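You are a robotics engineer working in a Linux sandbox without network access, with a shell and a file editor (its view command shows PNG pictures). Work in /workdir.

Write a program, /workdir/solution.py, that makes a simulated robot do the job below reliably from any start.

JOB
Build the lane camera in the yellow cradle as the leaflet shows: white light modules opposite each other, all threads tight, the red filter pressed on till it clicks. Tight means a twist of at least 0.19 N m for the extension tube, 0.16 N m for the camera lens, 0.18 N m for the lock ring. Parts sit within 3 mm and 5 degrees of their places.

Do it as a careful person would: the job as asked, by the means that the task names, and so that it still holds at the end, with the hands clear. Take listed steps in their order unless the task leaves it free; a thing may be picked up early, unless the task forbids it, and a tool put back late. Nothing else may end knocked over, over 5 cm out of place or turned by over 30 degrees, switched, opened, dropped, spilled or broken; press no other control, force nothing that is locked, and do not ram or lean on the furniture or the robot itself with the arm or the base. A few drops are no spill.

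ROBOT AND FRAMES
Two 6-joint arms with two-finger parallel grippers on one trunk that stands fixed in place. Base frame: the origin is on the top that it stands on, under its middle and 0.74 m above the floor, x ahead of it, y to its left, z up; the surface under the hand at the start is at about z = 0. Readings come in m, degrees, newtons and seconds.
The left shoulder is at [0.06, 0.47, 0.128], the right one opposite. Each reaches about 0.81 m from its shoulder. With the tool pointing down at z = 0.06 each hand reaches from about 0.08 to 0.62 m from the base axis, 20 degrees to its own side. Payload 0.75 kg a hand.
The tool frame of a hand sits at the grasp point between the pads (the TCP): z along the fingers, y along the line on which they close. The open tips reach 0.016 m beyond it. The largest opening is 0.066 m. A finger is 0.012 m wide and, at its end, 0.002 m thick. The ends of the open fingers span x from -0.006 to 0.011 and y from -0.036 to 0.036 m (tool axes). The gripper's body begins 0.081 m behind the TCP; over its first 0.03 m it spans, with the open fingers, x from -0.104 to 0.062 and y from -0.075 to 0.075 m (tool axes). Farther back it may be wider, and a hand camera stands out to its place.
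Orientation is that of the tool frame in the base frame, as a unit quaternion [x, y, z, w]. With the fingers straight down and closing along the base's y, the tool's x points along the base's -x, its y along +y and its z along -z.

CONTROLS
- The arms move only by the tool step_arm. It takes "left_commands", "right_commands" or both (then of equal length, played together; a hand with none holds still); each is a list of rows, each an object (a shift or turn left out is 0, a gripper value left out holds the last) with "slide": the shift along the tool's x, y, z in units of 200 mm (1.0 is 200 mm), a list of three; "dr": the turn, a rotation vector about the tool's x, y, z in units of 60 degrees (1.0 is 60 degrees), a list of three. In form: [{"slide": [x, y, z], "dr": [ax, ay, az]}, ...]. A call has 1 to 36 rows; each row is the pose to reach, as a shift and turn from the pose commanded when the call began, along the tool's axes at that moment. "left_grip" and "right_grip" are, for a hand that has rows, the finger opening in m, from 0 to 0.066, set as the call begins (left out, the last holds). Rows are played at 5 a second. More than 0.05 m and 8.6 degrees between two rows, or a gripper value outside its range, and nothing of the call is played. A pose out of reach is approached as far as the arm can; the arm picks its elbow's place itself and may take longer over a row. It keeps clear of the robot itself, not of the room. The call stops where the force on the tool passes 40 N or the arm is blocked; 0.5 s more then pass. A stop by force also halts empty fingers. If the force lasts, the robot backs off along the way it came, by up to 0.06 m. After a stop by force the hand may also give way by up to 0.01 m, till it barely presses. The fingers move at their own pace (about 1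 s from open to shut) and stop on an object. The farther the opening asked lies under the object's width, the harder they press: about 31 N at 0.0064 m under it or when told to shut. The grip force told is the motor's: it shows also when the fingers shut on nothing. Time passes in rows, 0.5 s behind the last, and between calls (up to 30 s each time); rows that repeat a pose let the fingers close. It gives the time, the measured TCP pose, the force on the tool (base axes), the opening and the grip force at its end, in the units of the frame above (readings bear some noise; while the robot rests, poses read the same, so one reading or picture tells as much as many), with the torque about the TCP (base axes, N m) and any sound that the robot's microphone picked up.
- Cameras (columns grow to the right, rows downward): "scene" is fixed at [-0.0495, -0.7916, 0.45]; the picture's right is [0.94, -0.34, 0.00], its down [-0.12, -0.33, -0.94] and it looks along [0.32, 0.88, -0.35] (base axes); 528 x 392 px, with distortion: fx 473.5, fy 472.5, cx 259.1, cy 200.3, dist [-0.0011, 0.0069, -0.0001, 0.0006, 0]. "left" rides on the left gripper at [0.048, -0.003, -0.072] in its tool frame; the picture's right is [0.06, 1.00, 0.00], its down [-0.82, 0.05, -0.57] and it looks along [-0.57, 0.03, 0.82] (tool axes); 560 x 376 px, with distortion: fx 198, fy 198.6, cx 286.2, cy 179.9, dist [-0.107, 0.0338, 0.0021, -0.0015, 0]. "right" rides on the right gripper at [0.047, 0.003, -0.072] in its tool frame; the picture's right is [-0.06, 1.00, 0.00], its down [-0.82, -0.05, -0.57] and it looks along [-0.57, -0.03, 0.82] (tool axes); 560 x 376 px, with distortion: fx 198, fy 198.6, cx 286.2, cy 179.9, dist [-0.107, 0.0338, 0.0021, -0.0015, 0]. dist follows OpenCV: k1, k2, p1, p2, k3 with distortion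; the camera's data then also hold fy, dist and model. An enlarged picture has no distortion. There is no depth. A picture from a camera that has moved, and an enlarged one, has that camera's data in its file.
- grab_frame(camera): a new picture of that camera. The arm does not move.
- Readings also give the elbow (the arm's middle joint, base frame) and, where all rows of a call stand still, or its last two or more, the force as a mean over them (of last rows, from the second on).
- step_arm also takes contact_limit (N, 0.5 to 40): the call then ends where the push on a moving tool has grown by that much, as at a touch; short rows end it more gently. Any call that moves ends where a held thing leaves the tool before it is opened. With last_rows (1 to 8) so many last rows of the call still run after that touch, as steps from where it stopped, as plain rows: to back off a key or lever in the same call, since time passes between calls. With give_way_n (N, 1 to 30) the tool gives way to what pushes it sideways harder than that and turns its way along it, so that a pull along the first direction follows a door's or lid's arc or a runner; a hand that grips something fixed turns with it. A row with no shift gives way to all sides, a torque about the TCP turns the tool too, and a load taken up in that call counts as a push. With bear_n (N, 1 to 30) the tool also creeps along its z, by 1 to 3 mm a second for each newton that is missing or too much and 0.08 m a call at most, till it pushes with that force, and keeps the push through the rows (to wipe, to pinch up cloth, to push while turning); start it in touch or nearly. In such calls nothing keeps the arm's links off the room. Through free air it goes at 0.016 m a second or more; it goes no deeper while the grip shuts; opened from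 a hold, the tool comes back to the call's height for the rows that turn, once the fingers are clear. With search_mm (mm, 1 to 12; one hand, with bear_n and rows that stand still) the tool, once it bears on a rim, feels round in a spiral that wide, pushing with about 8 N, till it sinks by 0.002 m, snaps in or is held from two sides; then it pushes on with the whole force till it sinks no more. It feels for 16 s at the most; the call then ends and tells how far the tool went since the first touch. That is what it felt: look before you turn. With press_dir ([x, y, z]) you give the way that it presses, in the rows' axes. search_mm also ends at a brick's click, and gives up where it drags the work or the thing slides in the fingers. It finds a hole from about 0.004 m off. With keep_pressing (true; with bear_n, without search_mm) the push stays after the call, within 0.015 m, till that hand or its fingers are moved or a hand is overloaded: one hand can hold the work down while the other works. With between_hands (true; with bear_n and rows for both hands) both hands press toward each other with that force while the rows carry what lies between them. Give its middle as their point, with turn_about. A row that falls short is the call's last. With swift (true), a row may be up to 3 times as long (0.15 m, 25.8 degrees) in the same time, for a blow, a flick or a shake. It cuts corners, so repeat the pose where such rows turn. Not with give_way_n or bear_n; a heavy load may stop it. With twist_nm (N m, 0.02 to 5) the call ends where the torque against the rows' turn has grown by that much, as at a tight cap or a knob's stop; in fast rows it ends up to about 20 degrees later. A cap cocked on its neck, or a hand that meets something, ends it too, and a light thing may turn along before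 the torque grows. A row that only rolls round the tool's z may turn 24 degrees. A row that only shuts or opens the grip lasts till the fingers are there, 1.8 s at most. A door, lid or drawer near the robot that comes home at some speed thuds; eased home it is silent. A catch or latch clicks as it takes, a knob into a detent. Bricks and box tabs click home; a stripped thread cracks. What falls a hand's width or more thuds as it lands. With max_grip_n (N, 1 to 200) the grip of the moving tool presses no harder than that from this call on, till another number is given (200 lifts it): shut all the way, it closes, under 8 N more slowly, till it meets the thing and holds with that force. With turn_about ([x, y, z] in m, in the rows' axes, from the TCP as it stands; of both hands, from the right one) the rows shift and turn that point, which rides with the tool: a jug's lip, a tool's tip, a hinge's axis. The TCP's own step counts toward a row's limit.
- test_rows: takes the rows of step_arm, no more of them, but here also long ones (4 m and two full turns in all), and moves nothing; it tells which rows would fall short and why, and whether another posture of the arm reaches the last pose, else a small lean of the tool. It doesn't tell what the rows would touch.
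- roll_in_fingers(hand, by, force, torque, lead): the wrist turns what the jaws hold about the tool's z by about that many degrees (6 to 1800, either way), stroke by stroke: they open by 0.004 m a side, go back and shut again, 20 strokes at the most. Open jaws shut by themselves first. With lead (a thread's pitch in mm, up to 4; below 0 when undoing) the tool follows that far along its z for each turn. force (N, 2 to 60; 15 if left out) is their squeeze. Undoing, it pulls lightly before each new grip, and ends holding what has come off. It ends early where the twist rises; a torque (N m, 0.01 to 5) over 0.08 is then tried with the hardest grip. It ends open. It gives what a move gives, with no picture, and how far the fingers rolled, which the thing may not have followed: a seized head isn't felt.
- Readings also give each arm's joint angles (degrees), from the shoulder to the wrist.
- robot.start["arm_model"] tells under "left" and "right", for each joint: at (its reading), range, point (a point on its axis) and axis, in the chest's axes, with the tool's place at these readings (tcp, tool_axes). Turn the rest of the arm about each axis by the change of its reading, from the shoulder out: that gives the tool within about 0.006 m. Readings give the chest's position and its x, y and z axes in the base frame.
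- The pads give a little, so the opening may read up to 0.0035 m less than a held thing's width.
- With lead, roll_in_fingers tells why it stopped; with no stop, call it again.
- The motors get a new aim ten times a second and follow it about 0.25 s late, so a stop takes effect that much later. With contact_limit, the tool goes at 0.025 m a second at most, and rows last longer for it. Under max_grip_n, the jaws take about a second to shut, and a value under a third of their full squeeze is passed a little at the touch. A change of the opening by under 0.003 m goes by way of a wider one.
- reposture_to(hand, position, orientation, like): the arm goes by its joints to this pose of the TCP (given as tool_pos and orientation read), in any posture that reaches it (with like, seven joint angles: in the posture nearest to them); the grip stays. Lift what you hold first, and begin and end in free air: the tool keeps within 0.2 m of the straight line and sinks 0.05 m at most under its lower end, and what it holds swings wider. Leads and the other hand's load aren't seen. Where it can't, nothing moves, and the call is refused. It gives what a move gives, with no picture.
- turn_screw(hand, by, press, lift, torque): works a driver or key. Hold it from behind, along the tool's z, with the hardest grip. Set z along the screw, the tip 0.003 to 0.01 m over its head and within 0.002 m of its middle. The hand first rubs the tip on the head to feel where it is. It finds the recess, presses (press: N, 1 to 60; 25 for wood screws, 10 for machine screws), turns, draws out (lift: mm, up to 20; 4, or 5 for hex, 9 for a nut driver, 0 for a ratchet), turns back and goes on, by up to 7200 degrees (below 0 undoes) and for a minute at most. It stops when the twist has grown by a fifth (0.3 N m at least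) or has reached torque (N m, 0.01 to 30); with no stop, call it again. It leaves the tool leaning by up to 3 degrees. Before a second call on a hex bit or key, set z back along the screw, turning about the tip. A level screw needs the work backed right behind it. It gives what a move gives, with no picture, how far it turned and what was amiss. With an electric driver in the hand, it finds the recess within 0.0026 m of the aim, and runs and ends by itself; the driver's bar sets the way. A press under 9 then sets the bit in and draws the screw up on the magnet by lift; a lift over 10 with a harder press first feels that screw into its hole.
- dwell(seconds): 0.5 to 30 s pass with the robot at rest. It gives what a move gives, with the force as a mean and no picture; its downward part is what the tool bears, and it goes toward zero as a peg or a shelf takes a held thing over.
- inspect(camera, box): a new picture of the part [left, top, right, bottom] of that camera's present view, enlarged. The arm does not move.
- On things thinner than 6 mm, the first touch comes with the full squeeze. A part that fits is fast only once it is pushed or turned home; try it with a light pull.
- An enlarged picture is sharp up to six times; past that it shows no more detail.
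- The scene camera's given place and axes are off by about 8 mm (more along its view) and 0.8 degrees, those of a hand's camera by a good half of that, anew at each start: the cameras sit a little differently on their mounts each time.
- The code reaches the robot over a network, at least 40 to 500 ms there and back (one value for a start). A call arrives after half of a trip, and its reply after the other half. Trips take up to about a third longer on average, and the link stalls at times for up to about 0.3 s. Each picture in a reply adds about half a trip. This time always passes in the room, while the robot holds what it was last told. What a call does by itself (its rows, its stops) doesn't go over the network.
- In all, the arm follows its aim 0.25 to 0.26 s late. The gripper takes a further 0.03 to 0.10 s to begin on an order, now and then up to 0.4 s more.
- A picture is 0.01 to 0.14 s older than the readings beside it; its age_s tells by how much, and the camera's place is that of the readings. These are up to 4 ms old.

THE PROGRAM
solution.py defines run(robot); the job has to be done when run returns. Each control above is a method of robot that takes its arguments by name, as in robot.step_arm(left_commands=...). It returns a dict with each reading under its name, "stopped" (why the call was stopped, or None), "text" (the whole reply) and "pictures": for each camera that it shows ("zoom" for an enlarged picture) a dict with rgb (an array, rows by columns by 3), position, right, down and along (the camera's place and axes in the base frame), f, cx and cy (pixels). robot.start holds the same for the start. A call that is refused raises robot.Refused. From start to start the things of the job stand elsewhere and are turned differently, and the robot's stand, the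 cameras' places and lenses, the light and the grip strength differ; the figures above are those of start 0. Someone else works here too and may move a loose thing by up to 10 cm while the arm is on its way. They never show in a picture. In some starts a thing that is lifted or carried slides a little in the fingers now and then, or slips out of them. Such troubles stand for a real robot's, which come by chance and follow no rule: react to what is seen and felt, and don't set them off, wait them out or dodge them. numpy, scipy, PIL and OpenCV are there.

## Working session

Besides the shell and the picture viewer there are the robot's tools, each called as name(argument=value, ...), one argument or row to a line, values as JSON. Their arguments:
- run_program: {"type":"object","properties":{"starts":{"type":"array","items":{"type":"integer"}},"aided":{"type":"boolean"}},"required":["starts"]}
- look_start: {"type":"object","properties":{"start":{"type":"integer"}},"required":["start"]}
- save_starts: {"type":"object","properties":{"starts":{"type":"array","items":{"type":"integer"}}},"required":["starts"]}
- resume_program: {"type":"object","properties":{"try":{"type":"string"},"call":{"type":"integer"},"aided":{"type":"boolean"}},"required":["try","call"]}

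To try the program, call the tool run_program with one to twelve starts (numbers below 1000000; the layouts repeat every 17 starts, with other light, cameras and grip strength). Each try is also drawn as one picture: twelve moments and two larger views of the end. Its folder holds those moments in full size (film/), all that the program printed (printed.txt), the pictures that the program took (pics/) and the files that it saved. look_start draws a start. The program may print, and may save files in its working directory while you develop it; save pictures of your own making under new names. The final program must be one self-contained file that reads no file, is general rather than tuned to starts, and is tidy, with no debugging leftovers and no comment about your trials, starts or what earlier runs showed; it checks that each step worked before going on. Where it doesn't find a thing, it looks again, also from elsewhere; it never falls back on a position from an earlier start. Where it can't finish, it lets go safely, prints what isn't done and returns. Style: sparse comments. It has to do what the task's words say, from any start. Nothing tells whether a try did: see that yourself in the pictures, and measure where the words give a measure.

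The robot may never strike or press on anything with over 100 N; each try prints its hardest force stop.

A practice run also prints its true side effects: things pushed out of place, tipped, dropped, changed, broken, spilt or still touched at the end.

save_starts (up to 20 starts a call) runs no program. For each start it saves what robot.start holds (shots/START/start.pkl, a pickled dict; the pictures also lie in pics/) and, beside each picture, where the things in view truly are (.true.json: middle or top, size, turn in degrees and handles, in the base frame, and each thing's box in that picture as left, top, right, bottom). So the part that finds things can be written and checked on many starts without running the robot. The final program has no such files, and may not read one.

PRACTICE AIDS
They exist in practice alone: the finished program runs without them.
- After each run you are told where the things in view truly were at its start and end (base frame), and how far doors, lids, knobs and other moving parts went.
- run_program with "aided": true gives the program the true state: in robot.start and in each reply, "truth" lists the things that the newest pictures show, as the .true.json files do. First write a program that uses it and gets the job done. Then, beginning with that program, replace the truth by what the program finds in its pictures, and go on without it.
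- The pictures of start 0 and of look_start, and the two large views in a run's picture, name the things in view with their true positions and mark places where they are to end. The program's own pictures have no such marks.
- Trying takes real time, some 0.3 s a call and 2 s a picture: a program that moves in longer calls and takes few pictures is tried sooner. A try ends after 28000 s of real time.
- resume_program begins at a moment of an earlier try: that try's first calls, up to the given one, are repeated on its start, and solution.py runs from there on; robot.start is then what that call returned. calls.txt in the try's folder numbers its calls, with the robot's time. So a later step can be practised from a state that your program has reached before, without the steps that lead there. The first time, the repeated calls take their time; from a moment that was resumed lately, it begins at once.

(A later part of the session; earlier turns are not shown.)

```bash
cd /workdir && cat src/h_bench.py src/d_world.py src/b_kin.py
```

```text
# x, y, z, yaw and pitch of the left tool, from which its camera covers its half of the bench.
SURVEY = [(0.25, 0.05, 0.27, -80, 0), (0.30, 0.14, 0.28, -95, 0), (0.28, 0.27, 0.29, -85, 0), (0.30, 0.41, 0.29, -95, 0),
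          (0.20, 0.18, 0.22, 10, 0), (0.33, 0.22, 0.22, -170, -8)]
SECOND_SURVEY = [(0.15, 0.10, 0.24, -20, -12), (0.36, 0.12, 0.22, -10, 5), (0.38, 0.33, 0.24, 0, 10),
                 (0.20, 0.36, 0.22, -160, 0), (0.30, 0.40, 0.27, 75, 10), (0.30, 0.03, 0.17, -90, 10)]


class Bench:
    """The arms and what they know of the things before them."""

    def __init__(self, robot):
        self.robot, self.world = robot, World()
        self.arms = [Arm(robot, side, self.world) for side in ('left', 'right')]
        self.clutter, self.parked, self.wood, self.strange = None, set(), {}, []

    def of(self, kind):
        return [item for item in self.world.items if item.kind == kind]

    def missing(self):
        return [item for item in self.world.items if item.lost and 'holder' not in item.kind]

    def room(self, without=(), extra=()):
        solids = [(i.shape, i.T) for i in self.world.known() if i.holder not in self.arms and i not in without]
        return Room(solids + list(extra), [trunk, self.clutter] if self.clutter else [trunk])

    def travel(self, arm, T):
        q = arm.posture(T)
        if q is None:
            raise Retry('out of reach')
        corners, lack = route(arm, q, self.room(), 0.0 if arm.held else 0.12)
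        self.parked.discard(arm)
        arm.follow(arm.spaced(corners, 0.03))
        return lack

    def park(self, arm):
        if arm not in self.parked:
            self.travel(arm, down([0.24, 0.88 * arm.shoulder[1], 0.24], 0))
            self.parked.add(arm)

    def take_turn(self, arm):
        for other in self.arms:
            if other is not arm:
                self.park(other)

    def look(self, arm, items=(), margin=0.0):
        """Take a picture of the items, or a whole one, and learn from every known thing in it."""
        view = arm.look(np.vstack([item.points() for item in items]) if items else None, margin)
        rest = [i for i in self.world.known() if i not in items and (i.holder is arm or i.holder not in self.arms)
                and np.linalg.norm(i.p - view.T[:3, 3]) < 0.5]
        rest.sort(key=lambda i: -i.shape.radius * (0.5 if 'holder' in i.kind else 1))
        return view, {item: self.world.see(arm, view, item) for item in list(items) + rest}

    def covered(self, view):
        """Masks of the pixels that known holders and other known things cover."""
        masks = {name: np.zeros((view.h, view.w), bool) for name in ('plate', 'part')}
        for item in self.world.known():
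            masks['plate' if 'holder' in item.kind else 'part'] |= view.hull(item.points(), 3 * MM * view.scale(item.p) + 1)
        return masks

    def flat(self, p):
        """Whether a part at p is too far from the holders and the cradle to lean on them."""
        return all(i.shape.distance(apply(inv(i.T), p[None] * [1, 1, 0]))[0] > 0.025
                   for i in self.world.known() if i.kind not in PARTS)

    def examine(self, arm, outline):
        """Look closely at something unknown, and take in the missing things that it proves to be."""
        view = arm.look(np.vstack([outline + d for d in ((0.01, 0.01, -0.01), (-0.01, -0.01, 0))]))
        masks, p = colours(view, self.wood[arm]), outline.mean(0)
        self.strange.append(p)
        while self.missing():
            S = self.world.doubt(arm, view, frame(p), 0)[1]
            score, kind, rough, T = identify(view, {**masks, **self.covered(view)}, outline, S, self.world.near(p), self.flat)
            item = next((i for i in self.of(kind) if i.lost), None)
            if score < 0.55 or item is None:
                return
            self.world.assign(item, rough, rest_sigma(rough, kind not in PARTS or self.flat(rough[:3, 3])))
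            if self.world.see(arm, view, item, T, 0.4) < 0.4:
                item.lost = True
                return

    def scan(self, arm):
        """Take a whole picture; note what has gone from its place and examine what is new."""
        view, met = self.look(arm)
        if arm not in self.wood:
            self.wood[arm] = bench_tint(view)
        masks = colours(view, self.wood[arm])
        for item in met:
            if item.kind in PARTS and item.holder is None and met[item] < 0.4:
                on, _, whole = appearance(view, masks, item.shape, item.T)
                item.lost = whole > 0.9 and (on['bare'] > 0.85 or not upright(item.T))
        for uv in blobs(view, {**masks, **self.covered(view)}):
            view.T = arm.camera()
            outline = view.on_plane(uv, 0.01)
            tried = sum(np.linalg.norm(outline.mean(0) - p) < 0.03 for p in self.strange)
            if self.missing() and tried < 2:
                self.examine(arm, outline)
        return view, masks['bare']

    def visit(self, arm, T):
        """Bring the empty hand to T, if there is room for it there. Tells whether it went."""
        q = arm.posture(T)
        if q is None or self.room().gap(arm, q, hand_cloud(0.066)) < 0.012:
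            return False
        self.take_turn(arm)
        self.travel(arm, T)
        if arm not in self.wood:
            arm.find_fingers()
        if arm.width < 0.06:
            arm.grip(0.066, 2)
        return True

    def survey(self, poses, until_found=True):
        """Scan from the poses with each arm in turn. Gives the pictures, for a map of the bench."""
        sights = []
        self.strange.clear()
        for arm in sorted(self.arms, key=lambda a: a in self.parked):
            side = np.sign(arm.shoulder[1])
            for x, y, z, yaw, pitch in poses:
                T = down([x, side * y, z], side * np.radians(yaw), np.radians(pitch))
                if (self.missing() or not until_found) and self.visit(arm, T):
                    sights.append((arm, arm.q, *self.scan(arm)))
        return sights

    def explore(self):
        sights = self.survey(SURVEY, False) + self.survey(SECOND_SURVEY)
        for arm, q, view, _ in sights:
            view.T = arm.pose(q) @ arm.mount()
        self.clutter = Clutter([(view, ndimage.binary_opening(bare, np.ones((5, 5)))) for _, _, view, bare in sights],
                               self.room().aside)

    def seek(self, item):
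        """Look for a thing round the place where it was last known to be, and then everywhere."""
        p = item.p
        for turn in (0, 90, 180, -90) if p.any() else ():
            self.strange.clear()
            for arm in sorted(self.arms, key=lambda a: np.linalg.norm(a.shoulder - p) + 0.15 * (a in self.parked)):
                outward = unit((p - arm.shoulder) * [1, 1, 0])
                places = [p * [1, 1, 0] - back * outward + z * UP for back in np.arange(0, 0.2, 0.04) for z in (0.22, 0.28)]
                if item.lost and any(self.visit(arm, down(at, bearing(outward) + np.radians(turn))) for at in places):
                    self.scan(arm)
                    break
        for poses in (SURVEY, SECOND_SURVEY):
            self.survey(poses)
        self.clutter.erase(Room([(i.shape, i.T) for i in self.world.known()], [trunk]).aside)


def lever(r):
    """Carries a shift and turn over to a point that lies r away on the same body."""
    A = np.eye(6)
    A[:3, 3:] = np.cross(r, np.eye(3))
    return A


def both(R):
    return np.kron(np.eye(2), R)


def spread(mm, degrees):
    """Six standard deviations from those of the shift and of the turn."""
    return np.r_[np.broadcast_to(mm, 3) * MM, np.radians(np.broadcast_to(degrees, 3))]


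class Item:
    """A thing on the bench. Its pose is kept in the frame of the hand or the part that holds it, if any."""

    def __init__(self, kind, world):
        self.kind, self.shape, self.world = kind, SHAPES[kind], world
        self.span = world.allot(spread(1, 1))
        self.local, self.holder, self.lost = np.eye(4), None, True

    def pose(self):
        return self.local if self.holder is None else self.holder.pose() @ self.local

    T = property(pose)

    @property
    def p(self):
        return self.T[:3, 3]

    @property
    def fitted(self):
        return isinstance(self.holder, Item)

    def points(self):
        return apply(self.T, self.shape.points)

    def rows(self):
        """How the pose in the base frame depends on the state."""
        A = np.zeros((6, len(self.world.P)))
        if self.holder is None:
            A[:, self.span] = np.eye(6)
            return A
        base = self.holder.pose()
        A[:, self.span] = both(base[:3, :3])
        return A + lever(self.p - base[:3, 3]) @ self.holder.rows()


class World:
    """One Kalman filter over the errors of both arms, the poses of all things and the sizes they seem to have."""
    MODEL_ERROR = np.diag(spread((0.12, 0.12, 0.2), 0.3) ** 2)

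    def __init__(self):
        self.P = np.zeros((0, 0))
        self.arms, self.sizes = [], dict.fromkeys(SHAPES, 0.0)
        self.allot(np.full(len(SHAPES), 0.008))
        self.items = [Item(kind, self) for kind in ['cradle', 'module holder', 'optics holder'] + ORDER]

    def allot(self, sigma):
        n = len(self.P)
        self.P = np.pad(self.P, (0, len(sigma)))
        self.P[n:, n:] = np.diag(np.square(sigma))
        return slice(n, len(self.P))

    def known(self):
        return [item for item in self.items if not item.lost]

    def near(self, p, without=None):
        return [(o.shape, o.T) for o in self.known() if o is not without and np.linalg.norm(o.p - p) < 0.17]

    def assign(self, item, T, sigma, rows=None, holder=None):
        """Give the item a new pose, whose error is rows times the state's error plus sigma."""
        rows = np.zeros((6, len(self.P))) if rows is None else rows
        cross = rows @ self.P
        own = cross @ rows.T + np.diag(np.square(sigma))
        self.P[item.span], self.P[:, item.span] = cross, cross.T
        self.P[item.span, item.span] = own
        item.local, item.holder, item.lost = T, holder, False

    def loosen(self, item, sigma):
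        self.P[item.span, item.span] += np.diag(np.square(sigma))

    def correct(self, A, S, H, change):
        """Take in a fit that moved the quantity A x (covariance S) by change, with information H."""
        gain = self.P @ A.T
        dx = gain @ np.linalg.solve(S, change)
        self.P -= gain @ np.linalg.solve(np.eye(len(S)) + H @ S, H) @ gain.T
        self.P = (self.P + self.P.T) / 2
        for kind, d in zip(SHAPES, dx):
            self.sizes[kind] += d
        for arm in self.arms:
            arm.errors += dx[arm.span]
        for item in self.items:
            item.local = nudge(item.local, dx[item.span])

    def doubt(self, arm, view, T, rows):
        """How the pose T, as the arm's camera sees it, depends on the state, and its covariance."""
        sight = T[:3, 3] - view.T[:3, 3]
        A = rows - lever(sight) @ arm.camera_rows()
        depth = np.r_[0.003 * sight, 0, 0, 0]
        return A, A @ self.P @ A.T + self.MODEL_ERROR + np.outer(depth, depth)

    def measure(self, arm, view, shape, T, rows, others=(), need=SEEN, start=None):
        """Find a shape expected at T in the arm's picture and learn from it. Gives the match."""
        A, S = self.doubt(arm, view, T, rows)
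        found, H, met = locate(view, shape, T, S, others) if start is None else fit(view, shape, start, T, S, others)
        change = diff(found, T)
        if change @ np.linalg.solve(S, change) > 45:
            return min(met, need - 0.01)
        if met >= need:
            self.correct(A, S, H, change)
            view.T = arm.camera()
        return met

    def see(self, arm, view, item, start=None, need=SEEN):
        sight, rows = item.p - view.T[:3, 3], item.rows()
        rows[:3, list(SHAPES).index(item.kind)] = sight
        T = frame(sight * self.sizes[item.kind]) @ item.T
        return self.measure(arm, view, item.shape, T, rows, self.near(item.p, item), need, start)


class Chain:
    """Kinematics of one arm from the robot's own arm model."""
    USED = [0, 1, 3, 4, 5, 6]

    def __init__(self, start, side):
        m = start['arm_model'][side]
        chest = frame(start['chest position'], np.array(start['chest axes']).T)
        self.at = np.radians(m['at'])[self.USED]
        self.range = np.radians(m['range'])[self.USED]
        self.point = apply(chest, np.array(m['point'])[self.USED])
        self.axis = unit(np.array(m['axis'])[self.USED] @ chest[:3, :3].T)
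        self.tool = chest @ frame(m['tcp'], Rot.from_matrix(np.array(m['tool_axes']).T).as_matrix())

    def forward(self, q):
        """Tool pose, and a point and the direction of each joint's axis."""
        T, points, axes = np.eye(4), np.zeros((6, 3)), np.zeros((6, 3))
        for i in range(6):
            points[i], axes[i] = apply(T, self.point[i]), T[:3, :3] @ self.axis[i]
            R = expm(self.axis[i] * (q[i] - self.at[i]))
            T = T @ frame(self.point[i] - R @ self.point[i], R)
        return T @ self.tool, points, axes

    def jacobian(self, q):
        T, points, axes = self.forward(q)
        return T, np.vstack([np.cross(axes, T[:3, 3] - points).T, axes.T])

    def inverse(self, goal, q):
        """Joint angles near q that reach goal, and the miss that remains."""
        weight = np.array([1, 1, 1, 0.2, 0.2, 0.2])
        for _ in range(40):
            T, J = self.jacobian(q)
            e = diff(goal, T) * weight
            if np.linalg.norm(e) < 1e-6:
                break
            J = J * weight[:, None]
            dq = J.T @ np.linalg.solve(J @ J.T + 1e-5 * np.eye(6), e)
            q = np.clip(q + dq * min(1, 0.4 / np.abs(dq).max()), self.range[:, 0], self.range[:, 1])
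        return q, np.linalg.norm(e)


def down(p, yaw, pitch=0.0):
    """Tool pose at p, fingers down, its camera looking towards yaw; pitch tips the fingers that way."""
    return frame(p, rotz(yaw) @ expm([0, -pitch, 0]) @ np.diag([-1.0, 1.0, -1.0]))
```

```bash
cd /workdir && cat fake.py dbg.py exp_job.py fixmap.py
```

```text
# dry run of the job logic with a perfect fake robot; python3 fake.py runs/016_start2 ...
import sys,pickle,glob,time,numpy as np
src=''.join(open(f).read() for f in sorted(glob.glob('/workdir/src/[a-z]_*.py')))
exec(compile(src,'src_all','exec'))
open('/workdir/src_all','w').write(src)
np.set_printoptions(precision=0,suppress=True,linewidth=200)
V='-v' in sys.argv
class FakeRobot:
    class Refused(Exception): pass
    def __init__(s,start): s.start=start; s.state=dict(start); s.calls=0; s.clock=0; s.turned=0; s.cmd={}
    def step_arm(s,**kw):
        side='left' if 'left_commands' in kw else 'right'; rows=kw[side+'_commands']; job=s.job
        arm=[a for a in job.arms if a.side==side][0]; s.calls+=1; assert 1<=len(rows)<=36 and s.calls<3000
        T0=arm.chain.forward(arm.q)[0]; q=arm.q; last=np.eye(4); stopped=None; text=''
        if side+'_grip' in kw:
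            w=kw[side+'_grip']
            if w==0:
                tip=apply(T0,.008*UP); near=[i for i in job.world.known() if i.kind in PARTS and i.shape.distance(apply(inv(i.T),tip[None]))[0]<.003]
                w=2*PARTS[near[-1].kind].half*MM-.001 if near else 0
            s.state[side+'_width']=w
        for r in rows:
            D=frame(np.array(r.get('slide',[0,0,0]))*.2,expm(np.array(r['dr'])*np.pi/3)); d=diff(D,last); last=D
            if np.linalg.norm(d[:3])>.05 or np.linalg.norm(d[3:])>np.radians(8.6 if 'slide' in r else 24): print('ROW TOO LONG',d*1e3)
            q,miss=arm.chain.inverse(T0@D,q); s.clock+=.2
            if miss>1e-3: print('MISS',miss)
            if 'twist_nm' in kw:
                s.turned+=d[5]
                if s.turned>THREAD: stopped='asked'; break
            if 'contact_limit' in kw and arm.held:
                T=arm.chain.forward(q)[0]@arm.held.local; k=arm.held.kind; s.turned=0
                on=T[2,3]>.004 and np.hypot(*(T[:3,3]-job.of('cradle')[0].p)[:2])<.045
                if (T[2,3]<job.seat(k)[2,3]+(PARTS[k].fast+1)*MM) if on else apply(T,arm.held.shape.points)[:,2].min()<.001: stopped='asked'; break
            if 'bear_n' in kw: text='click'
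        T=arm.chain.forward(q)[0]; s.clock+=.9
        s.state.update({side+'_tool_pos':T[:3,3],side+'_orientation':Rot.from_matrix(T[:3,:3]).as_quat(),side+'_joint angles':np.degrees(np.insert(q,2,0)),'stopped':stopped,'text':text,'clock':s.clock})
        return dict(s.state)
Arm.FRICTION=Arm.FRICTION*0
class Fake(Job):
    pics=0
    def explore(s):
        items,height=pickle.load(open(s.folder+'/world.pkl','rb'))
        for i,(k,T,lost) in zip(s.world.items,items):
            if not lost: s.world.assign(i,T,spread(1,1))
        c=s.clutter=Clutter.__new__(Clutter); c.grid=np.moveaxis(np.indices(c.COUNT[:2]+(1,)),0,-1)[:,:,0]*c.CELL+c.CORNER; c.height=height
        c.erase(Room([(i.shape,i.T) for i in s.world.known()],[trunk]).aside); s.wood={a:0 for a in s.arms}
    def look(s,arm,items=(),*a): s.pics+=1; return None,{i:1 for i in items}
    def seek(s,item): raise Impossible('lost '+item.kind)
    def travel(s,arm,T):
        lack=super().travel(arm,T)
        if lack>.004: print('   lack',round(lack*1e3),arm.side,T[:3,3]*1e3,arm.held and arm.held.kind)
    def pick(s,item,h):
        if V or h.pitch or h.cost>1.5: print(' pick',item.kind,item.p*1e3,h.arm.side,round(h.cost,1),np.degrees([h.yaw,h.pitch]))
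        super().pick(item,h)
    def set_down(s,arm,foot,yaw,axis=UP):
        print('  down',arm.held.kind,foot*1e3,axis); super().set_down(arm,foot,yaw,axis)
def make(folder):
    r=FakeRobot(pickle.load(open(folder+'/data.pkl','rb'))[0] if glob.glob(folder+'/data.pkl') else pickle.load(open('runs/006_start9/data.pkl','rb'))[0]); j=r.job=Fake(r); j.folder=folder; return j
if __name__=='__main__':
  for folder in [a for a in sys.argv[1:] if a[0]!='-']:
    print('=====',folder); t=time.time(); j=make(folder)
    try: j.build()
    except (Impossible,Retry) as e: print('FAIL',repr(e))
    j.finish(); print('cpu',round(time.time()-t),'calls',j.robot.calls,'clock',round(j.robot.clock),'pics',j.pics)

import pickle, os, time
SC=np.array([1e3,1e3,1e3,57.3,57.3,57.3]); np.set_printoptions(precision=1,suppress=True,linewidth=200)
NAMES={'camera body':'body','extension tube':'tube','camera lens':'lens','ring light housing':'housing','red light module':'red','white light module':'white','window cover':'cover','lock ring':'ring','red filter':'filter','module holder':'module holder','optics holder':'optics holder'}
LOG=[]; OUT=open('log.txt','w',buffering=1)
def log(*a): print(*a,file=OUT)
def overlay(view, items):
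    im=view.rgb.copy()
    for i,(shape,T) in enumerate(items):
        X,uv,n=visible_edges(view,shape,T,items[:i]+items[i+1:])
        for q in uv*16: cv2.circle(im,(int(q[0]),int(q[1])),10,(0,255,0),-1,cv2.LINE_AA,4)
    return im
def pack(view): return dict(png=cv2.imencode('.png',view.rgb)[1],f=view.f,c=view.c,dist=view.dist,T=view.T.copy(),read=view.read,clear=np.packbits(view.clear))
class Spy:
    def __init__(s,robot): s.r=robot; s.start=robot.start; s.Refused=robot.Refused; s.truth={}; s.latest=[]; s.take(robot.start); s.pics=0; s.calls=0; s.t=0
    def take(s,r):
        if r.get('truth'): s.latest=r['truth']
        for t in r.get('truth') or []: s.truth[(t['name'],round(t['centre'][0],3),round(t['centre'][1],3))]=t
        s.t=r.get('clock') or getattr(s,'t',0)
        return r
    def __getattr__(s,k):
        def f(**kw):
            s.pics+=k in('inspect','grab_frame'); s.calls+=1; assert s.calls<1500 and s.t<globals().get('HARD',2400),'budget'; r=s.take(getattr(s.r,k)(**kw))
            if k not in('inspect','grab_frame'):
                side='left' if 'left_commands' in kw or kw.get('hand')=='left' else 'right'
                snd=[l for l in r['text'].split('\n') if 'sound' in l or 'hear' in l or 'click' in l or 'thud' in l or 'crack' in l]
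                o={a:b for a,b in kw.items() if 'commands' not in a}
                if r['stopped'] or snd or set(o)-{'left_grip','right_grip','max_grip_n'} or o.get(side+'_grip')==0:
                    log(f"    c{s.calls} t={s.t:.0f} {o} F={r[side+'_wrist_force']} Tz={r[side+'_torque'][2]} w={r[side+'_width']} g={r[side+'_gripper_force']} j6={r[side+'_joint angles'][6]}",(r['stopped'] or '')[:70],snd or '')
            return r
        return f
_identify=identify; CUR={}
def identify(view,masks,outline,S,others,floor):
    t=time.process_time(); r=_identify(view,masks,outline,S,others,floor)
    LOG.append(dict(what='id',n=CUR['n'],view=pack(view),outline=outline,S=S,others=[([k for k in SHAPES if SHAPES[k] is sh][0],T) for sh,T in others],wood=CUR['wood'],r=r,truth=CUR['spy'].latest))
    if r[1]: log(f"   id {CUR['n']} at {outline.mean(0)[:2]*1e3} {np.linalg.norm(np.ptp(outline,axis=0))*1e3:.0f}: {r[1]} {r[0]:.2f} up={r[3][2,2]:.1f}")
    return r
_settle=Arm.settle
def settle(a,*x,**k):
    c=CUR['spy'].calls; e=_settle(a,*x,**k); log(f"    settle x{CUR['spy'].calls-c} {e*SC}"); return e
Arm.settle=settle
class DevBench:
    n=0; tag=''
    def __init__(s,robot):
        super().__init__(Spy(robot)); CUR['spy']=s.robot; CUR['n']=0
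    def examine(s,arm,outline):
        s.n+=1; CUR['n']=s.n; CUR['wood']=s.wood[arm]; super().examine(arm,outline)
    def true(s,i):
        T=[t for t in s.robot.latest if NAMES.get(t['name'])==i.kind]
        if not T: return ''
        t=min(T,key=lambda t:np.linalg.norm(t['centre']-i.p)); return f" TRUE {t['centre'][:2]} z{t['foot_top_z'][0]} yaw{t['yaw']:.0f} tilt{t['tilt']}"
    def look(s,arm,items=(),*a):
        before={i:i.T if i.holder is not arm else i.local for i in items}
        view,met=super().look(arm,items,*a)
        s.n+=1; tag=s.tag
        log('  look',s.n,arm.side[0],'; '.join(f"{i.kind} {m:.2f}"+(f" {(diff(i.T if i.holder is not arm else i.local,before[i])*SC)[:5]}" if i in items else '') for i,m in met.items() if i in items or m>.3 and (i.fitted or i.holder is arm or i.kind=='cradle')),s.true(items[0]) if items else '')
        im=overlay(view,[(i.shape,i.T) for i in met]); cv2.imwrite(f'v{s.n:03d}.jpg',im[...,::-1])
        LOG.append(dict(what='look',n=s.n,tag=tag,side=arm.side,q=arm.q,view=pack(view),tool=arm.pose(),width=arm.width,items=[(s.world.items.index(i),i.kind,i.T,i.holder is arm,m) for i,m in met.items()],sizes=dict(s.world.sizes),truth=s.robot.latest))
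        return view,met
    def travel(s,arm,T):
        lack=super().travel(arm,T)
        if lack: log(f'    travel lack {lack*1e3:.0f}')
    def misfit(s,item,pocket):
        m=super().misfit(item,pocket); log('    misfit',np.array(m)); return m
    def explore(s):
        super().explore(); s.draw_map(); log({k:round(float(v)*100,1) for k,v in s.world.sizes.items()})
        pickle.dump(([(i.kind,i.T,i.lost) for i in s.world.items],s.clutter.height),open('world.pkl','wb'))
    def draw_map(s):
        h=s.clutter.height; im=cv2.applyColorMap((np.sqrt(h/.285)*255).astype(np.uint8),cv2.COLORMAP_JET); im[h==0]=255; im=cv2.resize(im,None,fx=3,fy=3,interpolation=cv2.INTER_NEAREST)
        for i in s.world.known():
            for p in((i.points()-Clutter.CORNER)/Clutter.CELL+.5)*3: cv2.circle(im,(int(p[1]),int(p[0])),0,(0,0,0))
        cv2.imwrite('map.png',im[::-1,::-1])
    def dump(s): pickle.dump((s.robot.start,LOG),open('data.pkl','wb'))
def _wrap(name):
    def f(s,*a,**k):
        d=[f'{x.kind}{x.p*1e3}' if isinstance(x,Item) else x.side if isinstance(x,Arm) else f'{x.arm.side} cost{x.cost:.1f} yaw{np.degrees(x.yaw):.0f} pitch{np.degrees(x.pitch):.0f}' if isinstance(x,Hold) else x if isinstance(x,(str,int)) else '' for x in a]
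        log(f't={s.robot.t:.0f} c{s.robot.calls} {name.upper()}',*d)
        try: return getattr(super(DevBench,s),name)(*a,**k)
        except Exception as e:
            if not hasattr(e,'told'): e.told=1; log('!!!!',name,repr(e))
            raise
    setattr(DevBench,name,f)
for _n in('pick','set_down','put_aside','relocate','insert','screw','press','confirm','seek','fit_part','finish'): _wrap(_n)

class Dev(DevBench,Job):
    tq=None
    def press(s,arm,item):
        for f in(4,8,12,16,20,25,30):
            arm.play([arm.q]*10,bear_n=f); s.misfit(item,None); clicked='click' in arm.reply['text']; s.check_hold(arm,[s.of('lens')[0]]); s.misfit(item,None)
            if clicked: break
    def screw(s,arm,item,yaw):
        log('TURNED',np.degrees(super().screw(arm,item,yaw)))
        if item.kind=='ring':
            arm.roll(-np.radians(100),np.radians(20)) if arm.q[5]*arm.sense()>0 else None
            for tq in(.3,.36,.45,.6):
                s.close_on(arm,'ring',200); hit=arm.roll(np.radians(36),np.radians(2),twist_nm=tq); cr='crack' in arm.reply['text']; arm.grip(opening(item.kind),3)
                if not hit or cr: break
Job=Dev
_run=run
def run(robot):
    try: _run(robot)
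    finally: pickle.dump((robot.start,LOG),open('data.pkl','wb')); print('cpu',round(time.process_time()))
# bring old height maps in line with the present Clutter rules (for dry runs only)
exec(open('fake.py').read().split("if __name__")[0])
for f in glob.glob('runs/01[567]*/world.pkl'):
    items,h=pickle.load(open(f,'rb')); c=Clutter.__new__(Clutter); grid=np.moveaxis(np.indices(c.COUNT[:2]+(1,)),0,-1)[:,:,0]*c.CELL+c.CORNER
    h=h*(trunk(grid.reshape(-1,3)).reshape(h.shape)>.03); t=time.time(); h=c.slope_leaflets(h,grid); print(f,time.time()-t,h[grid[...,0]<.5].max())
    pickle.dump((items,h),open(f,'wb'))
```

```bash
cd /workdir && cat src/g_spot.py
```

```text
def tints(view):
    """Redness, yellowness and lightness of each pixel, on a log scale."""
    c = np.log(cv2.GaussianBlur(view.rgb.astype(np.float32), (0, 0), 0.8) + 6)
    return np.dstack([c[..., 0] - c[..., 1], c[..., 1] - c[..., 2], c.mean(2)])


def bench_tint(view):
    """The commonest tint of the bench before the robot."""
    uv = view.project(np.array([(x, y, 0) for x in np.arange(0.08, 0.42, 0.005) for y in np.arange(-0.4, 0.4, 0.005)]))
    found = view.at(tints(view), uv[view.sees(uv)])
    return np.median(found[found[:, 2] > np.median(found[:, 2]) - 0.5], axis=0)


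def colours(view, wood):
    """Masks of the bare bench and of a few plain colours."""
    tint = tints(view)
    red, yellow, light = np.moveaxis(tint, 2, 0)

    def like(reference, slack):
        d = tint - reference
        return (np.hypot(d[..., 0] / 0.06, d[..., 1] / 0.09) < slack) & (d[..., 2] > -0.65 * slack) & view.clear
    first = like(wood, 1.3).astype(np.float32)
    size = (int(view.f[0] / 8) * 2 + 1,) * 2
    local = (cv2.blur(tint * first[..., None], size) + 0.05 * wood) / (cv2.blur(first, size)[..., None] + 0.05)
    return dict(bare=like(local, 1.0), red=red > 0.42, yellow=(yellow > 0.5) & (red < 0.42),
                blue=(red < -0.15) & (yellow < -0.15), dark=light < wood[2] - 0.8,
                pale=(light > wood[2] - 0.3) & (red < 0.1) & (yellow < 0.15))


def blobs(view, masks):
    """Pixel outlines of whatever stands on the bench, could be one of the things, and isn't known yet."""
    square, background = np.ones((3, 3), np.uint8), masks['bare'] | masks['part'] | masks['plate']
    inside = cv2.erode(np.pad(view.clear[1:-1, 1:-1], 1).astype(np.uint8), square, iterations=2) > 0

    def split(mask):
        mask = cv2.morphologyEx(mask.astype(np.uint8), cv2.MORPH_CLOSE, square)
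        labels, n = ndimage.label(cv2.morphologyEx(mask, cv2.MORPH_OPEN, square))
        for k in range(1, n + 1):
            if (labels == k).sum() > 20:
                yield labels == k

    def outline(mask):
        rim = (cv2.dilate(mask.astype(np.uint8), square, iterations=2) > 0) & ~mask
        uv = cv2.convexHull(np.argwhere(mask)[:, ::-1].astype(np.int32))[:, 0].astype(float)
        X = view.on_plane(uv, 0.01)
        x, y, _ = X.mean(0)
        width = np.linalg.norm(X[:, None] - X, axis=2).max()
        apart = background[rim].mean() > 0.35 and inside[rim].mean() > 0.7
        near = 0 < x < 0.66 and abs(y) < 0.66 and trunk(X).min() > -0.01
        return [(width, uv)] if apart and near and 0.012 < width < 0.27 else []
    found = []
    for mask in split(inside & ~background):
        found += outline(mask) or [blob for part in split(mask & ~masks['pale']) for blob in outline(part)]
    return [uv for _, uv in sorted(found, key=lambda blob: -blob[0])]


def rests(kind, p):
    """The ways in which a thing may rest at p, each as a list of poses."""
    shape = SHAPES[kind]
    step = max(2.5 * MM / shape.radius, 0.12)
    ways = [[frame(p, rotz(a)) for a in (np.arange(0, 2 * np.pi / shape.fold, step) if shape.fold else [0])]]
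    if kind in ('body', 'tube', 'lens', 'red', 'white', 'filter'):
        lying = frame(PARTS[kind].half * MM * UP, expm([0, np.pi / 2, 0])) @ frame(-shape.middle)
        ways.append([frame(p, rotz(a)) @ lying for a in np.arange(0, 2 * np.pi, step)])
    return ways


def rest_sigma(T, flat=True):
    """How far a thing that rests at about T may be from there; flat if it has the bare bench to itself."""
    if abs(T[2, 2]) < 0.7:
        return spread((20, 20, 4), (5, 5, 10))
    return spread((20, 20, 0.2), (0.3, 0.3, 10)) if flat else spread((20, 20, 4), (4, 4, 10))


def appearance(view, masks, shape, T):
    """The share of each mask on a shape at T and just round it, and how much of the shape is in view."""
    X, eye, back = apply(T, shape.points), view.T[:3, 3], inv(T)
    scale = view.scale(X.mean(0))
    rim = view.hull(X, 5 * MM * scale + 1) & ~view.hull(X, 2 * MM * scale + 1) & view.clear
    uv = np.argwhere(view.hull(X) & view.clear)[:, ::-1].astype(float)
    if len(uv) < 30 or not rim.any():
        return dict.fromkeys(masks, 0.0), dict.fromkeys(masks, 0.0), 0.0
    uv = uv[::len(uv) // 500 + 1]
    solid = shape.hides(apply(back, eye + view.rays(uv)), apply(back, eye))
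    uv = uv[solid] if solid.sum() > 10 else uv
    return ({name: view.at(mask, uv).mean() for name, mask in masks.items()},
            {name: mask[rim].mean() for name, mask in masks.items()}, view.sees(view.project(X)).mean())


# A colour that each thing shows, and its least share.
TELLTALES = {'cradle': ('yellow', 0.1), 'body': ('blue', 0.15), 'lens': ('dark', 0.35), 'ring': ('yellow', 0.25),
             'filter': ('red', 0.08), 'red': ('red', 0.12), 'white': ('pale', 0.2)}


def identify(view, masks, outline, S, others, flat):
    """The thing that best explains what is new within outline: its score, kind, and rough and fitted poses."""
    width = np.linalg.norm(outline[:, None] - outline, axis=2).max()
    p = (outline.min(0) + outline.max(0)) / 2 * [1, 1, 0]
    new = view.hull(outline, 3) & view.clear & ~masks['bare'] & ~masks['part']
    area = view.scale(p) ** -2
    tried = []
    for kind, shape in SHAPES.items():
        colour, least = TELLTALES.get(kind, (None, 0))
        size = shape.radius ** 2
        if shape.radius > 0.8 * width + 0.006 or new.sum() * area < 0.6 * size \
                or colour and (new & masks[colour]).sum() * area < least * size \
                or kind not in PARTS and any(shape is other for other, _ in others):
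            continue
        grain = max(MM, shape.radius / 20)
        for poses in rests(kind, p):
            score, rough = search(view, shape, poses, max(width / 2 - 0.5 * shape.radius, 0) + 0.012, (), grain, new)
            tried.append((score, kind, rough, grain))
    best = (0.0, None, None, None)
    for _, kind, rough, grain in sorted(tried, key=lambda t: -t[0] * (1 + 8 * SHAPES[t[1]].radius))[:6]:
        prior = S + np.diag(rest_sigma(rough, kind not in PARTS or flat(rough[:3, 3])) ** 2)
        T, _, met = fit(view, SHAPES[kind], rough, rough, prior, others, grain)
        on, rim, whole = appearance(view, masks, SHAPES[kind], T)
        colour, least = TELLTALES.get(kind, ('bare', 0))
        if on[colour] < least or kind in ('white', 'tube') and max(on['red'], on['blue']) > 0.05:
            continue
        plain = not upright(T) and kind in ('white', 'tube')
        apart = (rim['bare'] / 0.85) ** 2 if plain else min(rim['bare'] + rim['part'] + rim['plate'], 1) / 0.6
        score = met * np.prod(np.minimum([(1 - on['bare']) / 0.6, (1 - on['part']) / 0.6, apart, whole / 0.7], 1))
        score *= (1 if upright(T) else 0.9) * (1.35 if kind == 'lens' else 1.25 if kind == 'body' and upright(T) else 1)
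        if score > best[0]:
            best = (score, kind, rough, T)
    return best


class Clutter:
    """Whatever else stands on the bench, carved from pictures that show the bare bench past it."""
    CELL, CORNER, COUNT = 0.005, np.array([0.02, -0.66, 0.0]), (140, 265, 60)

    def __init__(self, sights, known):
        self.grid = grid = np.moveaxis(np.indices(self.COUNT[:2] + (1,)), 0, -1)[:, :, 0] * self.CELL + self.CORNER
        unknown = (self.away(known) > 0.012) & (trunk(grid.reshape(-1, 3)).reshape(self.COUNT[:2]) > 0.03)
        blocked, height = unknown.copy(), np.zeros(self.COUNT[:2])
        for z in np.arange(0, 0.275, 0.01):
            X = grid[blocked] + z * UP
            free, shown = np.zeros((2, len(X)))
            for view, bare in sights:
                uv = view.project(X)
                ok = view.sees(uv) & ((X - view.T[:3, 3]) @ view.T[:3, 2] > 0.05)
                free += ok & view.at(bare, uv)
                shown += ok
            blocked[blocked] = (free < np.where(shown > 3, 2, 1)) & ((shown > 0) | (z < 0.1))
            if z == 0:
                blocked = ndimage.binary_opening(blocked, np.ones((2, 2)))
                footprint = ndimage.binary_closing(np.pad(blocked, 3, 'edge'), np.ones((5, 5)))[3:-3, 3:-3] & unknown
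            height[blocked] = z + 0.01
        self.height = self.slope_leaflets(ndimage.maximum_filter(height, 7) * footprint, grid)
        self.erase(known)

    def away(self, known):
        return np.min([known(self.grid.reshape(-1, 3) + z * UP) for z in (0.003, 0.015)], axis=0).reshape(self.COUNT[:2])

    def erase(self, known):
        """Drop what is no more than known things and their shadows."""
        away = self.away(known)
        labels, n = ndimage.label((self.height > 0) & (away > 0.01))
        self.height *= np.r_[False, ndimage.maximum(away, labels, np.arange(1, n + 1)) > 0.035][labels]
        solid = self.height[..., None] > np.arange(self.COUNT[2]) * self.CELL
        self.gaps = ndimage.distance_transform_edt(~solid) * self.CELL - self.CELL / 2

    def slope_leaflets(self, height, grid):
        """Tall things with a long straight foot that faces the robot are leaflets, which lean back from it."""
        foot = grid[1:][(height[1:] > 0) & (height[:-1] == 0) & (grid[1:, :, 0] > 0.35)]
        backs = np.array([rotz(a)[:, 0] for a in np.radians(np.arange(-30, 30.1, 0.5))])
        sloped = height.copy()
        for _ in range(4 if len(foot) else 0):
            offsets = backs @ foot.T
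            inliers = np.abs(offsets[:, :, None] - offsets[:, None, :]) < 0.004
            k, i = np.unravel_index(inliers.sum(2).argmax(), offsets.shape)
            line, foot = foot[inliers[k, i]], foot[np.abs(offsets[k] - offsets[k, i]) > 0.01]
            line = line[np.argsort(line[:, 1])]
            for run in np.split(line, np.flatnonzero(np.diff(line[:, 1]) > 0.08) + 1):
                s, d = (grid - run[0]) @ np.cross(UP, backs[k]), (grid - run.mean(0)) @ backs[k]
                front = (s > -0.03) & (s < np.linalg.norm(run[-1] - run[0]) + 0.03) & (d > -0.01) & (d < 0.1) & (height > 0)
                if len(run) * self.CELL > 0.2 and (height[front] > 0.15).mean() > 0.6:
                    sloped[front] = np.minimum(sloped, 2.8 * np.maximum(d, 0.005))[front]
            if not len(foot):
                break
        return sloped

    def __call__(self, X):
        cells = (X - self.CORNER) / self.CELL
        outside = np.linalg.norm(cells - cells.clip(0, np.array(self.COUNT) - 1), axis=1) * self.CELL
        return np.hypot(ndimage.map_coordinates(self.gaps, cells.T, order=1, mode='nearest').clip(0), outside)
```

```bash
cd /workdir && cat src/a_vision.py; ls runs
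```

```text
from collections import namedtuple
from functools import lru_cache

import cv2
import numpy as np
from scipy import ndimage
from scipy.spatial.distance import cdist
from scipy.spatial.transform import Rotation as Rot

MM = 1e-3
UP = np.array([0.0, 0.0, 1.0])
SEEN = 0.45  # the share of a shape's edges that a picture has to show


def unit(v):
    return v / np.maximum(np.linalg.norm(v, axis=-1, keepdims=True), 1e-12)


def wrap(a, period=2 * np.pi):
    return (a + period / 2) % period - period / 2


def expm(w):
    return cv2.Rodrigues(np.asarray(w, float))[0]


def logm(R):
    return Rot.from_matrix(R).as_rotvec()


def rotz(a):
    return expm([0, 0, a])


def align(a, b):
    """The least rotation that takes the unit vector a to b."""
    axis = np.cross(a, b)
    return expm(unit(axis) * np.arctan2(np.linalg.norm(axis), a @ b))


def bearing(v):
    return np.arctan2(v[1], v[0])


def frame(p=(0, 0, 0), R=None):
    T = np.eye(4)
    T[:3, 3] = p
    if R is not None:
        T[:3, :3] = R
    return T


def inv(T):
    return frame(-T[:3, :3].T @ T[:3, 3], T[:3, :3].T)


def apply(T, X):
    return X @ T[:3, :3].T + T[:3, 3]


def nudge(T, d):
    """Shift a pose by d[:3] and turn it by d[3:] about its own origin, in the outer axes."""
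    return frame(T[:3, 3] + d[:3], expm(d[3:]) @ T[:3, :3])


def diff(A, B):
    return np.r_[A[:3, 3] - B[:3, 3], logm(A[:3, :3] @ B[:3, :3].T)]


class View:
    """A picture with its lens; T is the camera's pose in the frame that is worked in."""

    def __init__(self, pic):
        self.rgb = pic['rgb']
        self.h, self.w = self.rgb.shape[:2]
        self.f = np.array([pic['f'], pic.get('fy', pic['f'])])
        self.c = np.array([pic['cx'], pic['cy']])
        self.dist = np.array(pic.get('dist', np.zeros(5)), float)
        axes = np.array([pic['right'], pic['down'], pic['along']]).T
        self.read = frame(pic['position'], Rot.from_matrix(axes).as_matrix())
        self.T = self.read.copy()
        self.img = cv2.GaussianBlur(np.sqrt(self.rgb.astype(np.float32) + 8), (0, 0), 0.7)
        self.clear, self.fields = np.ones((self.h, self.w), bool), {}

    def project(self, X):
        c = (X - self.T[:3, 3]) @ self.T[:3, :3]
        z = np.maximum(c[..., 2], 1e-3)
        x, y = c[..., 0] / z, c[..., 1] / z
        k1, k2, p1, p2, _ = self.dist
        if k1:
            r2 = np.minimum(x * x + y * y, 9)
            g = 1 + k1 * r2 + k2 * r2 * r2
            x, y = (x * g + 2 * p1 * x * y + p2 * (r2 + 2 * x * x), y * g + p1 * (r2 + 2 * y * y) + 2 * p2 * x * y)
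        return np.stack([x, y], -1) * self.f + self.c

    def rays(self, uv):
        uv = np.asarray(uv, float)
        K = np.array([[self.f[0], 0, self.c[0]], [0, self.f[1], self.c[1]], [0, 0, 1]])
        stop = (cv2.TERM_CRITERIA_COUNT, 30, 0)
        n = cv2.undistortPointsIter(uv.reshape(-1, 1, 2), K, self.dist, None, None, stop).reshape(-1, 2)
        return (unit(np.c_[n, np.ones(len(n))]) @ self.T[:3, :3].T).reshape(uv.shape[:-1] + (3,))

    def on_plane(self, uv, z):
        d = self.rays(uv)
        return self.T[:3, 3] + d * ((z - self.T[2, 3]) / np.minimum(d[..., 2:], -1e-3))

    def sees(self, uv, margin=2):
        u, v = uv[..., 0], uv[..., 1]
        ok = (u > margin) & (v > margin) & (u < self.w - 1 - margin) & (v < self.h - 1 - margin)
        return ok & self.at(self.clear, uv)

    def at(self, img, uv):
        return img[np.clip(uv[..., 1] + 0.5, 0, self.h - 1).astype(int), np.clip(uv[..., 0] + 0.5, 0, self.w - 1).astype(int)]

    def hull(self, X, grow=0):
        """The pixels within the outline of the points X, grown by so many pixels."""
        mask = np.zeros((self.h, self.w), np.uint8)
        if ((X - self.T[:3, 3]) @ self.T[:3, 2]).min() > 0.005:
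            corners = cv2.convexHull(np.round(self.project(X)).clip(-5000, 5000).astype(np.int32))
            cv2.fillConvexPoly(mask, corners, 1)
            cv2.polylines(mask, [corners], True, 1, 2 * int(grow) + 1)
        return mask > 0

    def sample(self, img, uv):
        flat = uv.reshape(-1, 2).astype(np.float32)
        n = len(flat)
        flat = np.pad(flat, ((0, -n % 256), (0, 0))).reshape(-1, 256, 2)
        out = cv2.remap(img, flat, None, cv2.INTER_LINEAR, borderMode=cv2.BORDER_REPLICATE)
        return out.reshape((-1,) + img.shape[2:])[:n].reshape(uv.shape[:-1] + img.shape[2:])

    def scale(self, X):
        """Pixels for each metre at X."""
        return self.f[0] / max((X - self.T[:3, 3]) @ self.T[:3, 2], 0.02)


class Shape:
    """A part as the edges that show on it and the solids that hide them; sizes are given in mm."""

    def __init__(self, fold=0):
        self.fold = fold  # how often it repeats in a turn; 0 if it is round
        self.points, self.tangents = np.zeros((0, 3)), np.zeros((0, 3))
        self.sides, self.tubes, self.boxes, self.glass = [], [], [], []

    def _add(self, points, tangents):
        self.points = np.vstack([self.points, points * MM])
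        self.tangents = np.vstack([self.tangents, tangents])
        self.middle = (self.points.min(0) + self.points.max(0)) / 2
        self.radius = np.linalg.norm(self.points - self.middle, axis=1).max()
        return self

    def circle(self, r, z, at=(0, 0), n=60):
        a = (np.arange(n) + 0.5) * 2 * np.pi / n
        c, s = np.cos(a), np.sin(a)
        return self._add(np.c_[at[0] + r * c, at[1] + r * s, np.full(n, z)], np.c_[-s, c, 0 * a])

    def line(self, a, b, n=16):
        a, b = np.array(a, float), np.array(b, float)
        t = np.linspace(0.1, 0.9, n)[:, None]
        return self._add(a + t * (b - a), np.tile(unit(b - a), (n, 1)))

    def rect(self, hx, hy, z, n=16):
        c = [(hx, hy, z), (-hx, hy, z), (-hx, -hy, z), (hx, -hy, z)]
        for i in range(4):
            self.line(c[i - 1], c[i], n)
        return self

    def tube(self, r_in, r_out, z0, z1, side=0):
        self.tubes.append(np.array([r_in, r_out, z0, z1]) * MM)
        if side:
            self.sides.append((r_out * MM, z0 * MM, z1 * MM, side))
        return self

    def box(self, lo, hi):
        self.boxes.append(np.array([lo, hi]) * MM)
        return self

    def pane(self, r, z0, z1):
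        self.glass.append(np.array([0, r, z0, z1]) * MM)
        return self

    def distance(self, P):
        """How far the points P lie outside the part, taken as having no holes."""
        rho, z = np.hypot(P[:, 0], P[:, 1]), P[:, 2]
        gaps = [np.c_[rho - r, np.maximum(z0 - z, z - z1)] for _, r, z0, z1 in self.tubes + self.glass]
        gaps += [np.maximum(lo - P, P - hi) for lo, hi in self.boxes]
        return np.min([np.linalg.norm(np.maximum(g, 0), axis=1) + np.minimum(g.max(1), 0) for g in gaps], axis=0)

    def outline(self, eye):
        """Edge points and tangents for a camera at eye, in the part's frame."""
        P, D = [self.points], [self.tangents]
        rho = np.hypot(eye[0], eye[1])
        for r, z0, z1, n in self.sides:
            for sign in (1, -1):
                a = bearing(eye) + sign * np.arccos(min(r / max(rho, 1e-6), 1))
                P.append(np.c_[np.full(n, r * np.cos(a)), np.full(n, r * np.sin(a)),
                               z0 + (z1 - z0) * np.linspace(0.12, 0.88, n)])
                D.append(np.tile(UP, (n, 1)))
        return np.vstack(P), np.vstack(D)

    def hides(self, P, eye, slack=0.25 * MM):
        """Which of the points P lie behind this part as seen from eye."""
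        d = eye - P
        d = np.where(np.abs(d) < 1e-9, 1e-9, d)
        hit = np.zeros(len(P), bool)
        a, b, c = (d[:, :2] ** 2).sum(1), (P[:, :2] * d[:, :2]).sum(1), (P[:, :2] ** 2).sum(1)
        for r_in, r_out, z0, z1 in self.tubes:
            ta, tb = (z0 + slack - P[:, 2]) / d[:, 2], (z1 - slack - P[:, 2]) / d[:, 2]
            t0, t1 = np.maximum(np.minimum(ta, tb), 0), np.minimum(np.maximum(ta, tb), 1)
            tm = np.clip(-b / a, t0, np.maximum(t0, t1))
            near = a * tm * tm + 2 * b * tm + c
            far = np.maximum(a * t0 * t0 + 2 * b * t0, a * t1 * t1 + 2 * b * t1) + c
            hit |= (t1 > t0) & (near < (r_out - slack) ** 2) & (far > (r_in + slack if r_in else 0) ** 2)
        for lo, hi in self.boxes:
            ta, tb = (lo + slack - P) / d, (hi - slack - P) / d
            hit |= np.minimum(np.maximum(ta, tb).min(1), 1) > np.maximum(np.minimum(ta, tb).max(1), 0)
        return hit


def visible_edges(view, shape, T, others=()):
    """The shape's edges that the view should show: points, pixels and pixel normals."""
    eye = view.T[:3, 3]
    local = apply(inv(T), eye)
    P, D = shape.outline(local)
    ok = ~shape.hides(P, local)
    X = apply(T, P)
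    for other, To in others:
        back = inv(To)
        ok &= ~other.hides(apply(back, X), apply(back, eye), -0.7 * MM)
    uv = view.project(X)
    t = view.project(X + D @ T[:3, :3].T * 1e-4) - uv
    ok &= view.sees(uv) & ((X - eye) @ view.T[:3, 2] > 0.02)
    return X[ok], uv[ok], unit(t[ok])[:, ::-1] * [1, -1]


def find_edges(view, uv, normals, reach):
    """Offset along each normal to the likeliest edge within reach pixels, and its weight."""
    n = int(np.ceil(reach)) + 2
    s = np.arange(-n, n + 1.0)
    along = normals[:, ::-1] * [1, -1]
    at = uv[:, None, None] + s[:, None, None] * normals[:, None, None] \
        + np.array([-1.5, 0, 1.5])[:, None] * along[:, None, None]
    colour = view.sample(view.img, at).mean(2)
    g = np.linalg.norm(colour[:, 2:] - colour[:, :-2], axis=-1)
    mid = g[:, 1:-1]
    worth = np.where((mid >= g[:, :-2]) & (mid >= g[:, 2:]), mid / (mid + 1.2), 0) * np.exp(-(s[2:-2] / reach) ** 2)
    k = worth.argmax(1)
    i = np.arange(len(uv))
    lo, peak, hi = g[i, k], g[i, k + 1], g[i, k + 2]
    offset = s[2:-2][k] + np.clip(0.5 * (lo - hi) / np.minimum(lo - 2 * peak + hi, -1e-6), -0.5, 0.5)
    return offset, np.where(worth[i, k] > 0, np.clip((peak - 0.2) / 0.6, 0, 1), 0)


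def edge_rows(view, X, uv, normals, pivot):
    """How the edge offsets change when the points shift and turn about pivot."""
    J = np.stack([((view.project(X + e * 1e-4) - uv) * normals).sum(1) * 1e4 for e in np.eye(3)], 1)
    return np.c_[J, np.cross(X - pivot, J)]


def edge_field(view, shrink):
    """Edge direction (as a doubled angle) times edge strength, at a reduced size."""
    if shrink not in view.fields:
        img = cv2.resize(view.img, None, fx=shrink, fy=shrink, interpolation=cv2.INTER_AREA)
        gx, gy = (cv2.Sobel(img, cv2.CV_32F, *d, ksize=3, scale=0.25) for d in ((1, 0), (0, 1)))
        xx, yy, xy = (gx * gx).sum(2), (gy * gy).sum(2), (gx * gy).sum(2)
        field = np.dstack([xx - yy, 2 * xy]) / (xx + yy + 0.8 ** 2)[..., None]
        view.fields[shrink] = cv2.GaussianBlur(field, (0, 0), 0.6)
    return view.fields[shrink]


def search(view, shape, poses, radius, others=(), grain=MM, within=None):
    """The score of the pose that matches best after a level shift within radius, and that shifted pose."""
    scale = view.scale(apply(poses[0], shape.middle))
    shrink = min(1.0, max(round(1 / (scale * grain), 2), 0.05))
    n = int(radius * scale * shrink) + 1
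    field = edge_field(view, shrink)
    if within is not None:
        small = cv2.resize(within.astype(np.uint8) * 255, field.shape[1::-1], interpolation=cv2.INTER_AREA)
        field = field * (cv2.dilate(small, np.ones((5, 5))) > 0)[..., None]
    field = cv2.copyMakeBorder(field, n, n, n, n, cv2.BORDER_CONSTANT)
    best, move = (-1.0, poses[0]), np.zeros(2)
    for T in poses:
        _, uv, normals = visible_edges(view, shape, T, others)
        if len(uv) < 20:
            continue
        px = np.round((uv + 0.5) * shrink - 0.5).astype(int).clip(0, np.array(field.shape[1::-1]) - 2 * n - 1)
        lo, hi = px.min(0), px.max(0) + 1
        stencil = np.zeros((hi[1] - lo[1], hi[0] - lo[0], 2), np.float32)
        doubled = np.c_[normals[:, 0] ** 2 - normals[:, 1] ** 2, 2 * normals[:, 0] * normals[:, 1]]
        np.add.at(stencil, (px[:, 1] - lo[1], px[:, 0] - lo[0]), doubled / len(uv))
        scores = cv2.matchTemplate(field[lo[1]:hi[1] + 2 * n, lo[0]:hi[0] + 2 * n], stencil, cv2.TM_CCORR)
        _, score, _, at = cv2.minMaxLoc(scores)
        if score > best[0]:
            best, move = (score, T), (np.array(at) - n) / shrink
    middle = apply(best[1], shape.middle)
    return best[0], frame(view.on_plane(view.project(middle) + move, middle[2]) - middle) @ best[1]


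def turned(shape, T, w):
    """T turned about the shape's middle by the rotation vector w."""
    middle = apply(T, shape.middle)
    return frame(middle, expm(w)) @ frame(-middle) @ T


def edge_terms(view, shape, T, reach, others=()):
    """Normal equations of the edge fit for a nudge of T, and the share of edges that are met."""
    X, uv, normals = visible_edges(view, shape, T, others)
    if len(X) < 12:
        return np.zeros((6, 6)), np.zeros(6), 0.0
    scale = view.scale(X.mean(0))
    span = max(reach * scale, 2.0)
    offset, weight = find_edges(view, uv, normals, span)
    noise = np.hypot(0.3, 0.15 * MM * scale)
    met = np.mean(weight * np.exp(-0.5 * (offset / (2 * noise)) ** 2))
    weight = weight / (1 + (offset / (0.4 * span)) ** 2) ** 2 / noise ** 2 * min(1.0, 40 / len(X))
    J = edge_rows(view, X, uv, normals, T[:3, 3])
    return J.T @ (J * weight[:, None]), J.T @ (weight * offset), met


def fit(view, shape, T, prior, S, others=(), grain=MM):
    """Refine T on the picture's edges, held to prior with covariance S. Gives pose, information and match."""
    W = np.linalg.inv(S)
    for reach in np.r_[np.geomspace(2 * grain, MM, 3 + int(grain / MM)), np.array([0.7, 0.7, 0.5, 0.5, 0.5]) * MM]:
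        H, g, met = edge_terms(view, shape, T, reach, others)
        T = nudge(T, np.linalg.solve(H + W, g + W @ diff(prior, T)))
    return T, H, met


def locate(view, shape, T, S, others=()):
    """Fit a shape whose expected pose T has covariance S, searching first if that is wide."""
    if len(visible_edges(view, shape, T, others)[0]) < 20:
        return T, np.zeros((6, 6)), 0.0
    middle, size = apply(T, shape.middle), shape.radius
    G = np.c_[np.eye(3), np.cross(middle - T[:3, 3], np.eye(3))]
    sight = middle - view.T[:3, 3]
    ray, C = unit(sight), G @ S @ G.T
    across = np.eye(3) - np.outer(ray, ray)
    wide = np.sqrt(np.linalg.eigvalsh(across @ C @ across)[-1])
    if wide < 0.8 * MM:
        return fit(view, shape, T, T, S, others)
    grain = max(MM, size / 40) if wide > 5 * MM else MM

    def steps(sigma, step, most):
        n = min(int(2.5 * sigma / step), most)
        return np.arange(-n, n + 1) * step
    axis = T[:3, 2] if shape.fold else np.linalg.eigh(across_axis(T, S))[1][:, -1]
    poses = [turned(shape, frame(sight * k) @ T, axis * a)
             for k in steps(np.sqrt(ray @ C @ ray) / np.linalg.norm(sight), grain / size, 3)
             for a in steps(np.sqrt(axis @ S[3:, 3:] @ axis), 1.5 * grain / size, 10)]
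    return fit(view, shape, search(view, shape, poses, 3.5 * wide + MM, others, grain)[1], T, S, others, grain)


def across_axis(T, S):
    """The covariance of the turns that tip the axis of T."""
    across = np.eye(3) - np.outer(T[:3, 2], T[:3, 2])
    return across @ S[3:, 3:] @ across
002_start0
003_start9
004_start0
005_start0
005_start14
005_start3
006_start1
006_start10
006_start11
006_start12
006_start13
006_start2
006_start4
006_start5
006_start6
006_start7
006_start8
006_start9
007_start15
007_start16
008_start15
008_start9
009_start12
009_start13
009_start30
009_start9
010_start9
011_start12
011_start9
012_start8
013_start5
013_start7
013_start8
014_start8
015_start0
015_start6
016_start14
016_start16
016_start2
016_start3
016_start4
016_start6
017_start8
017_start9
```

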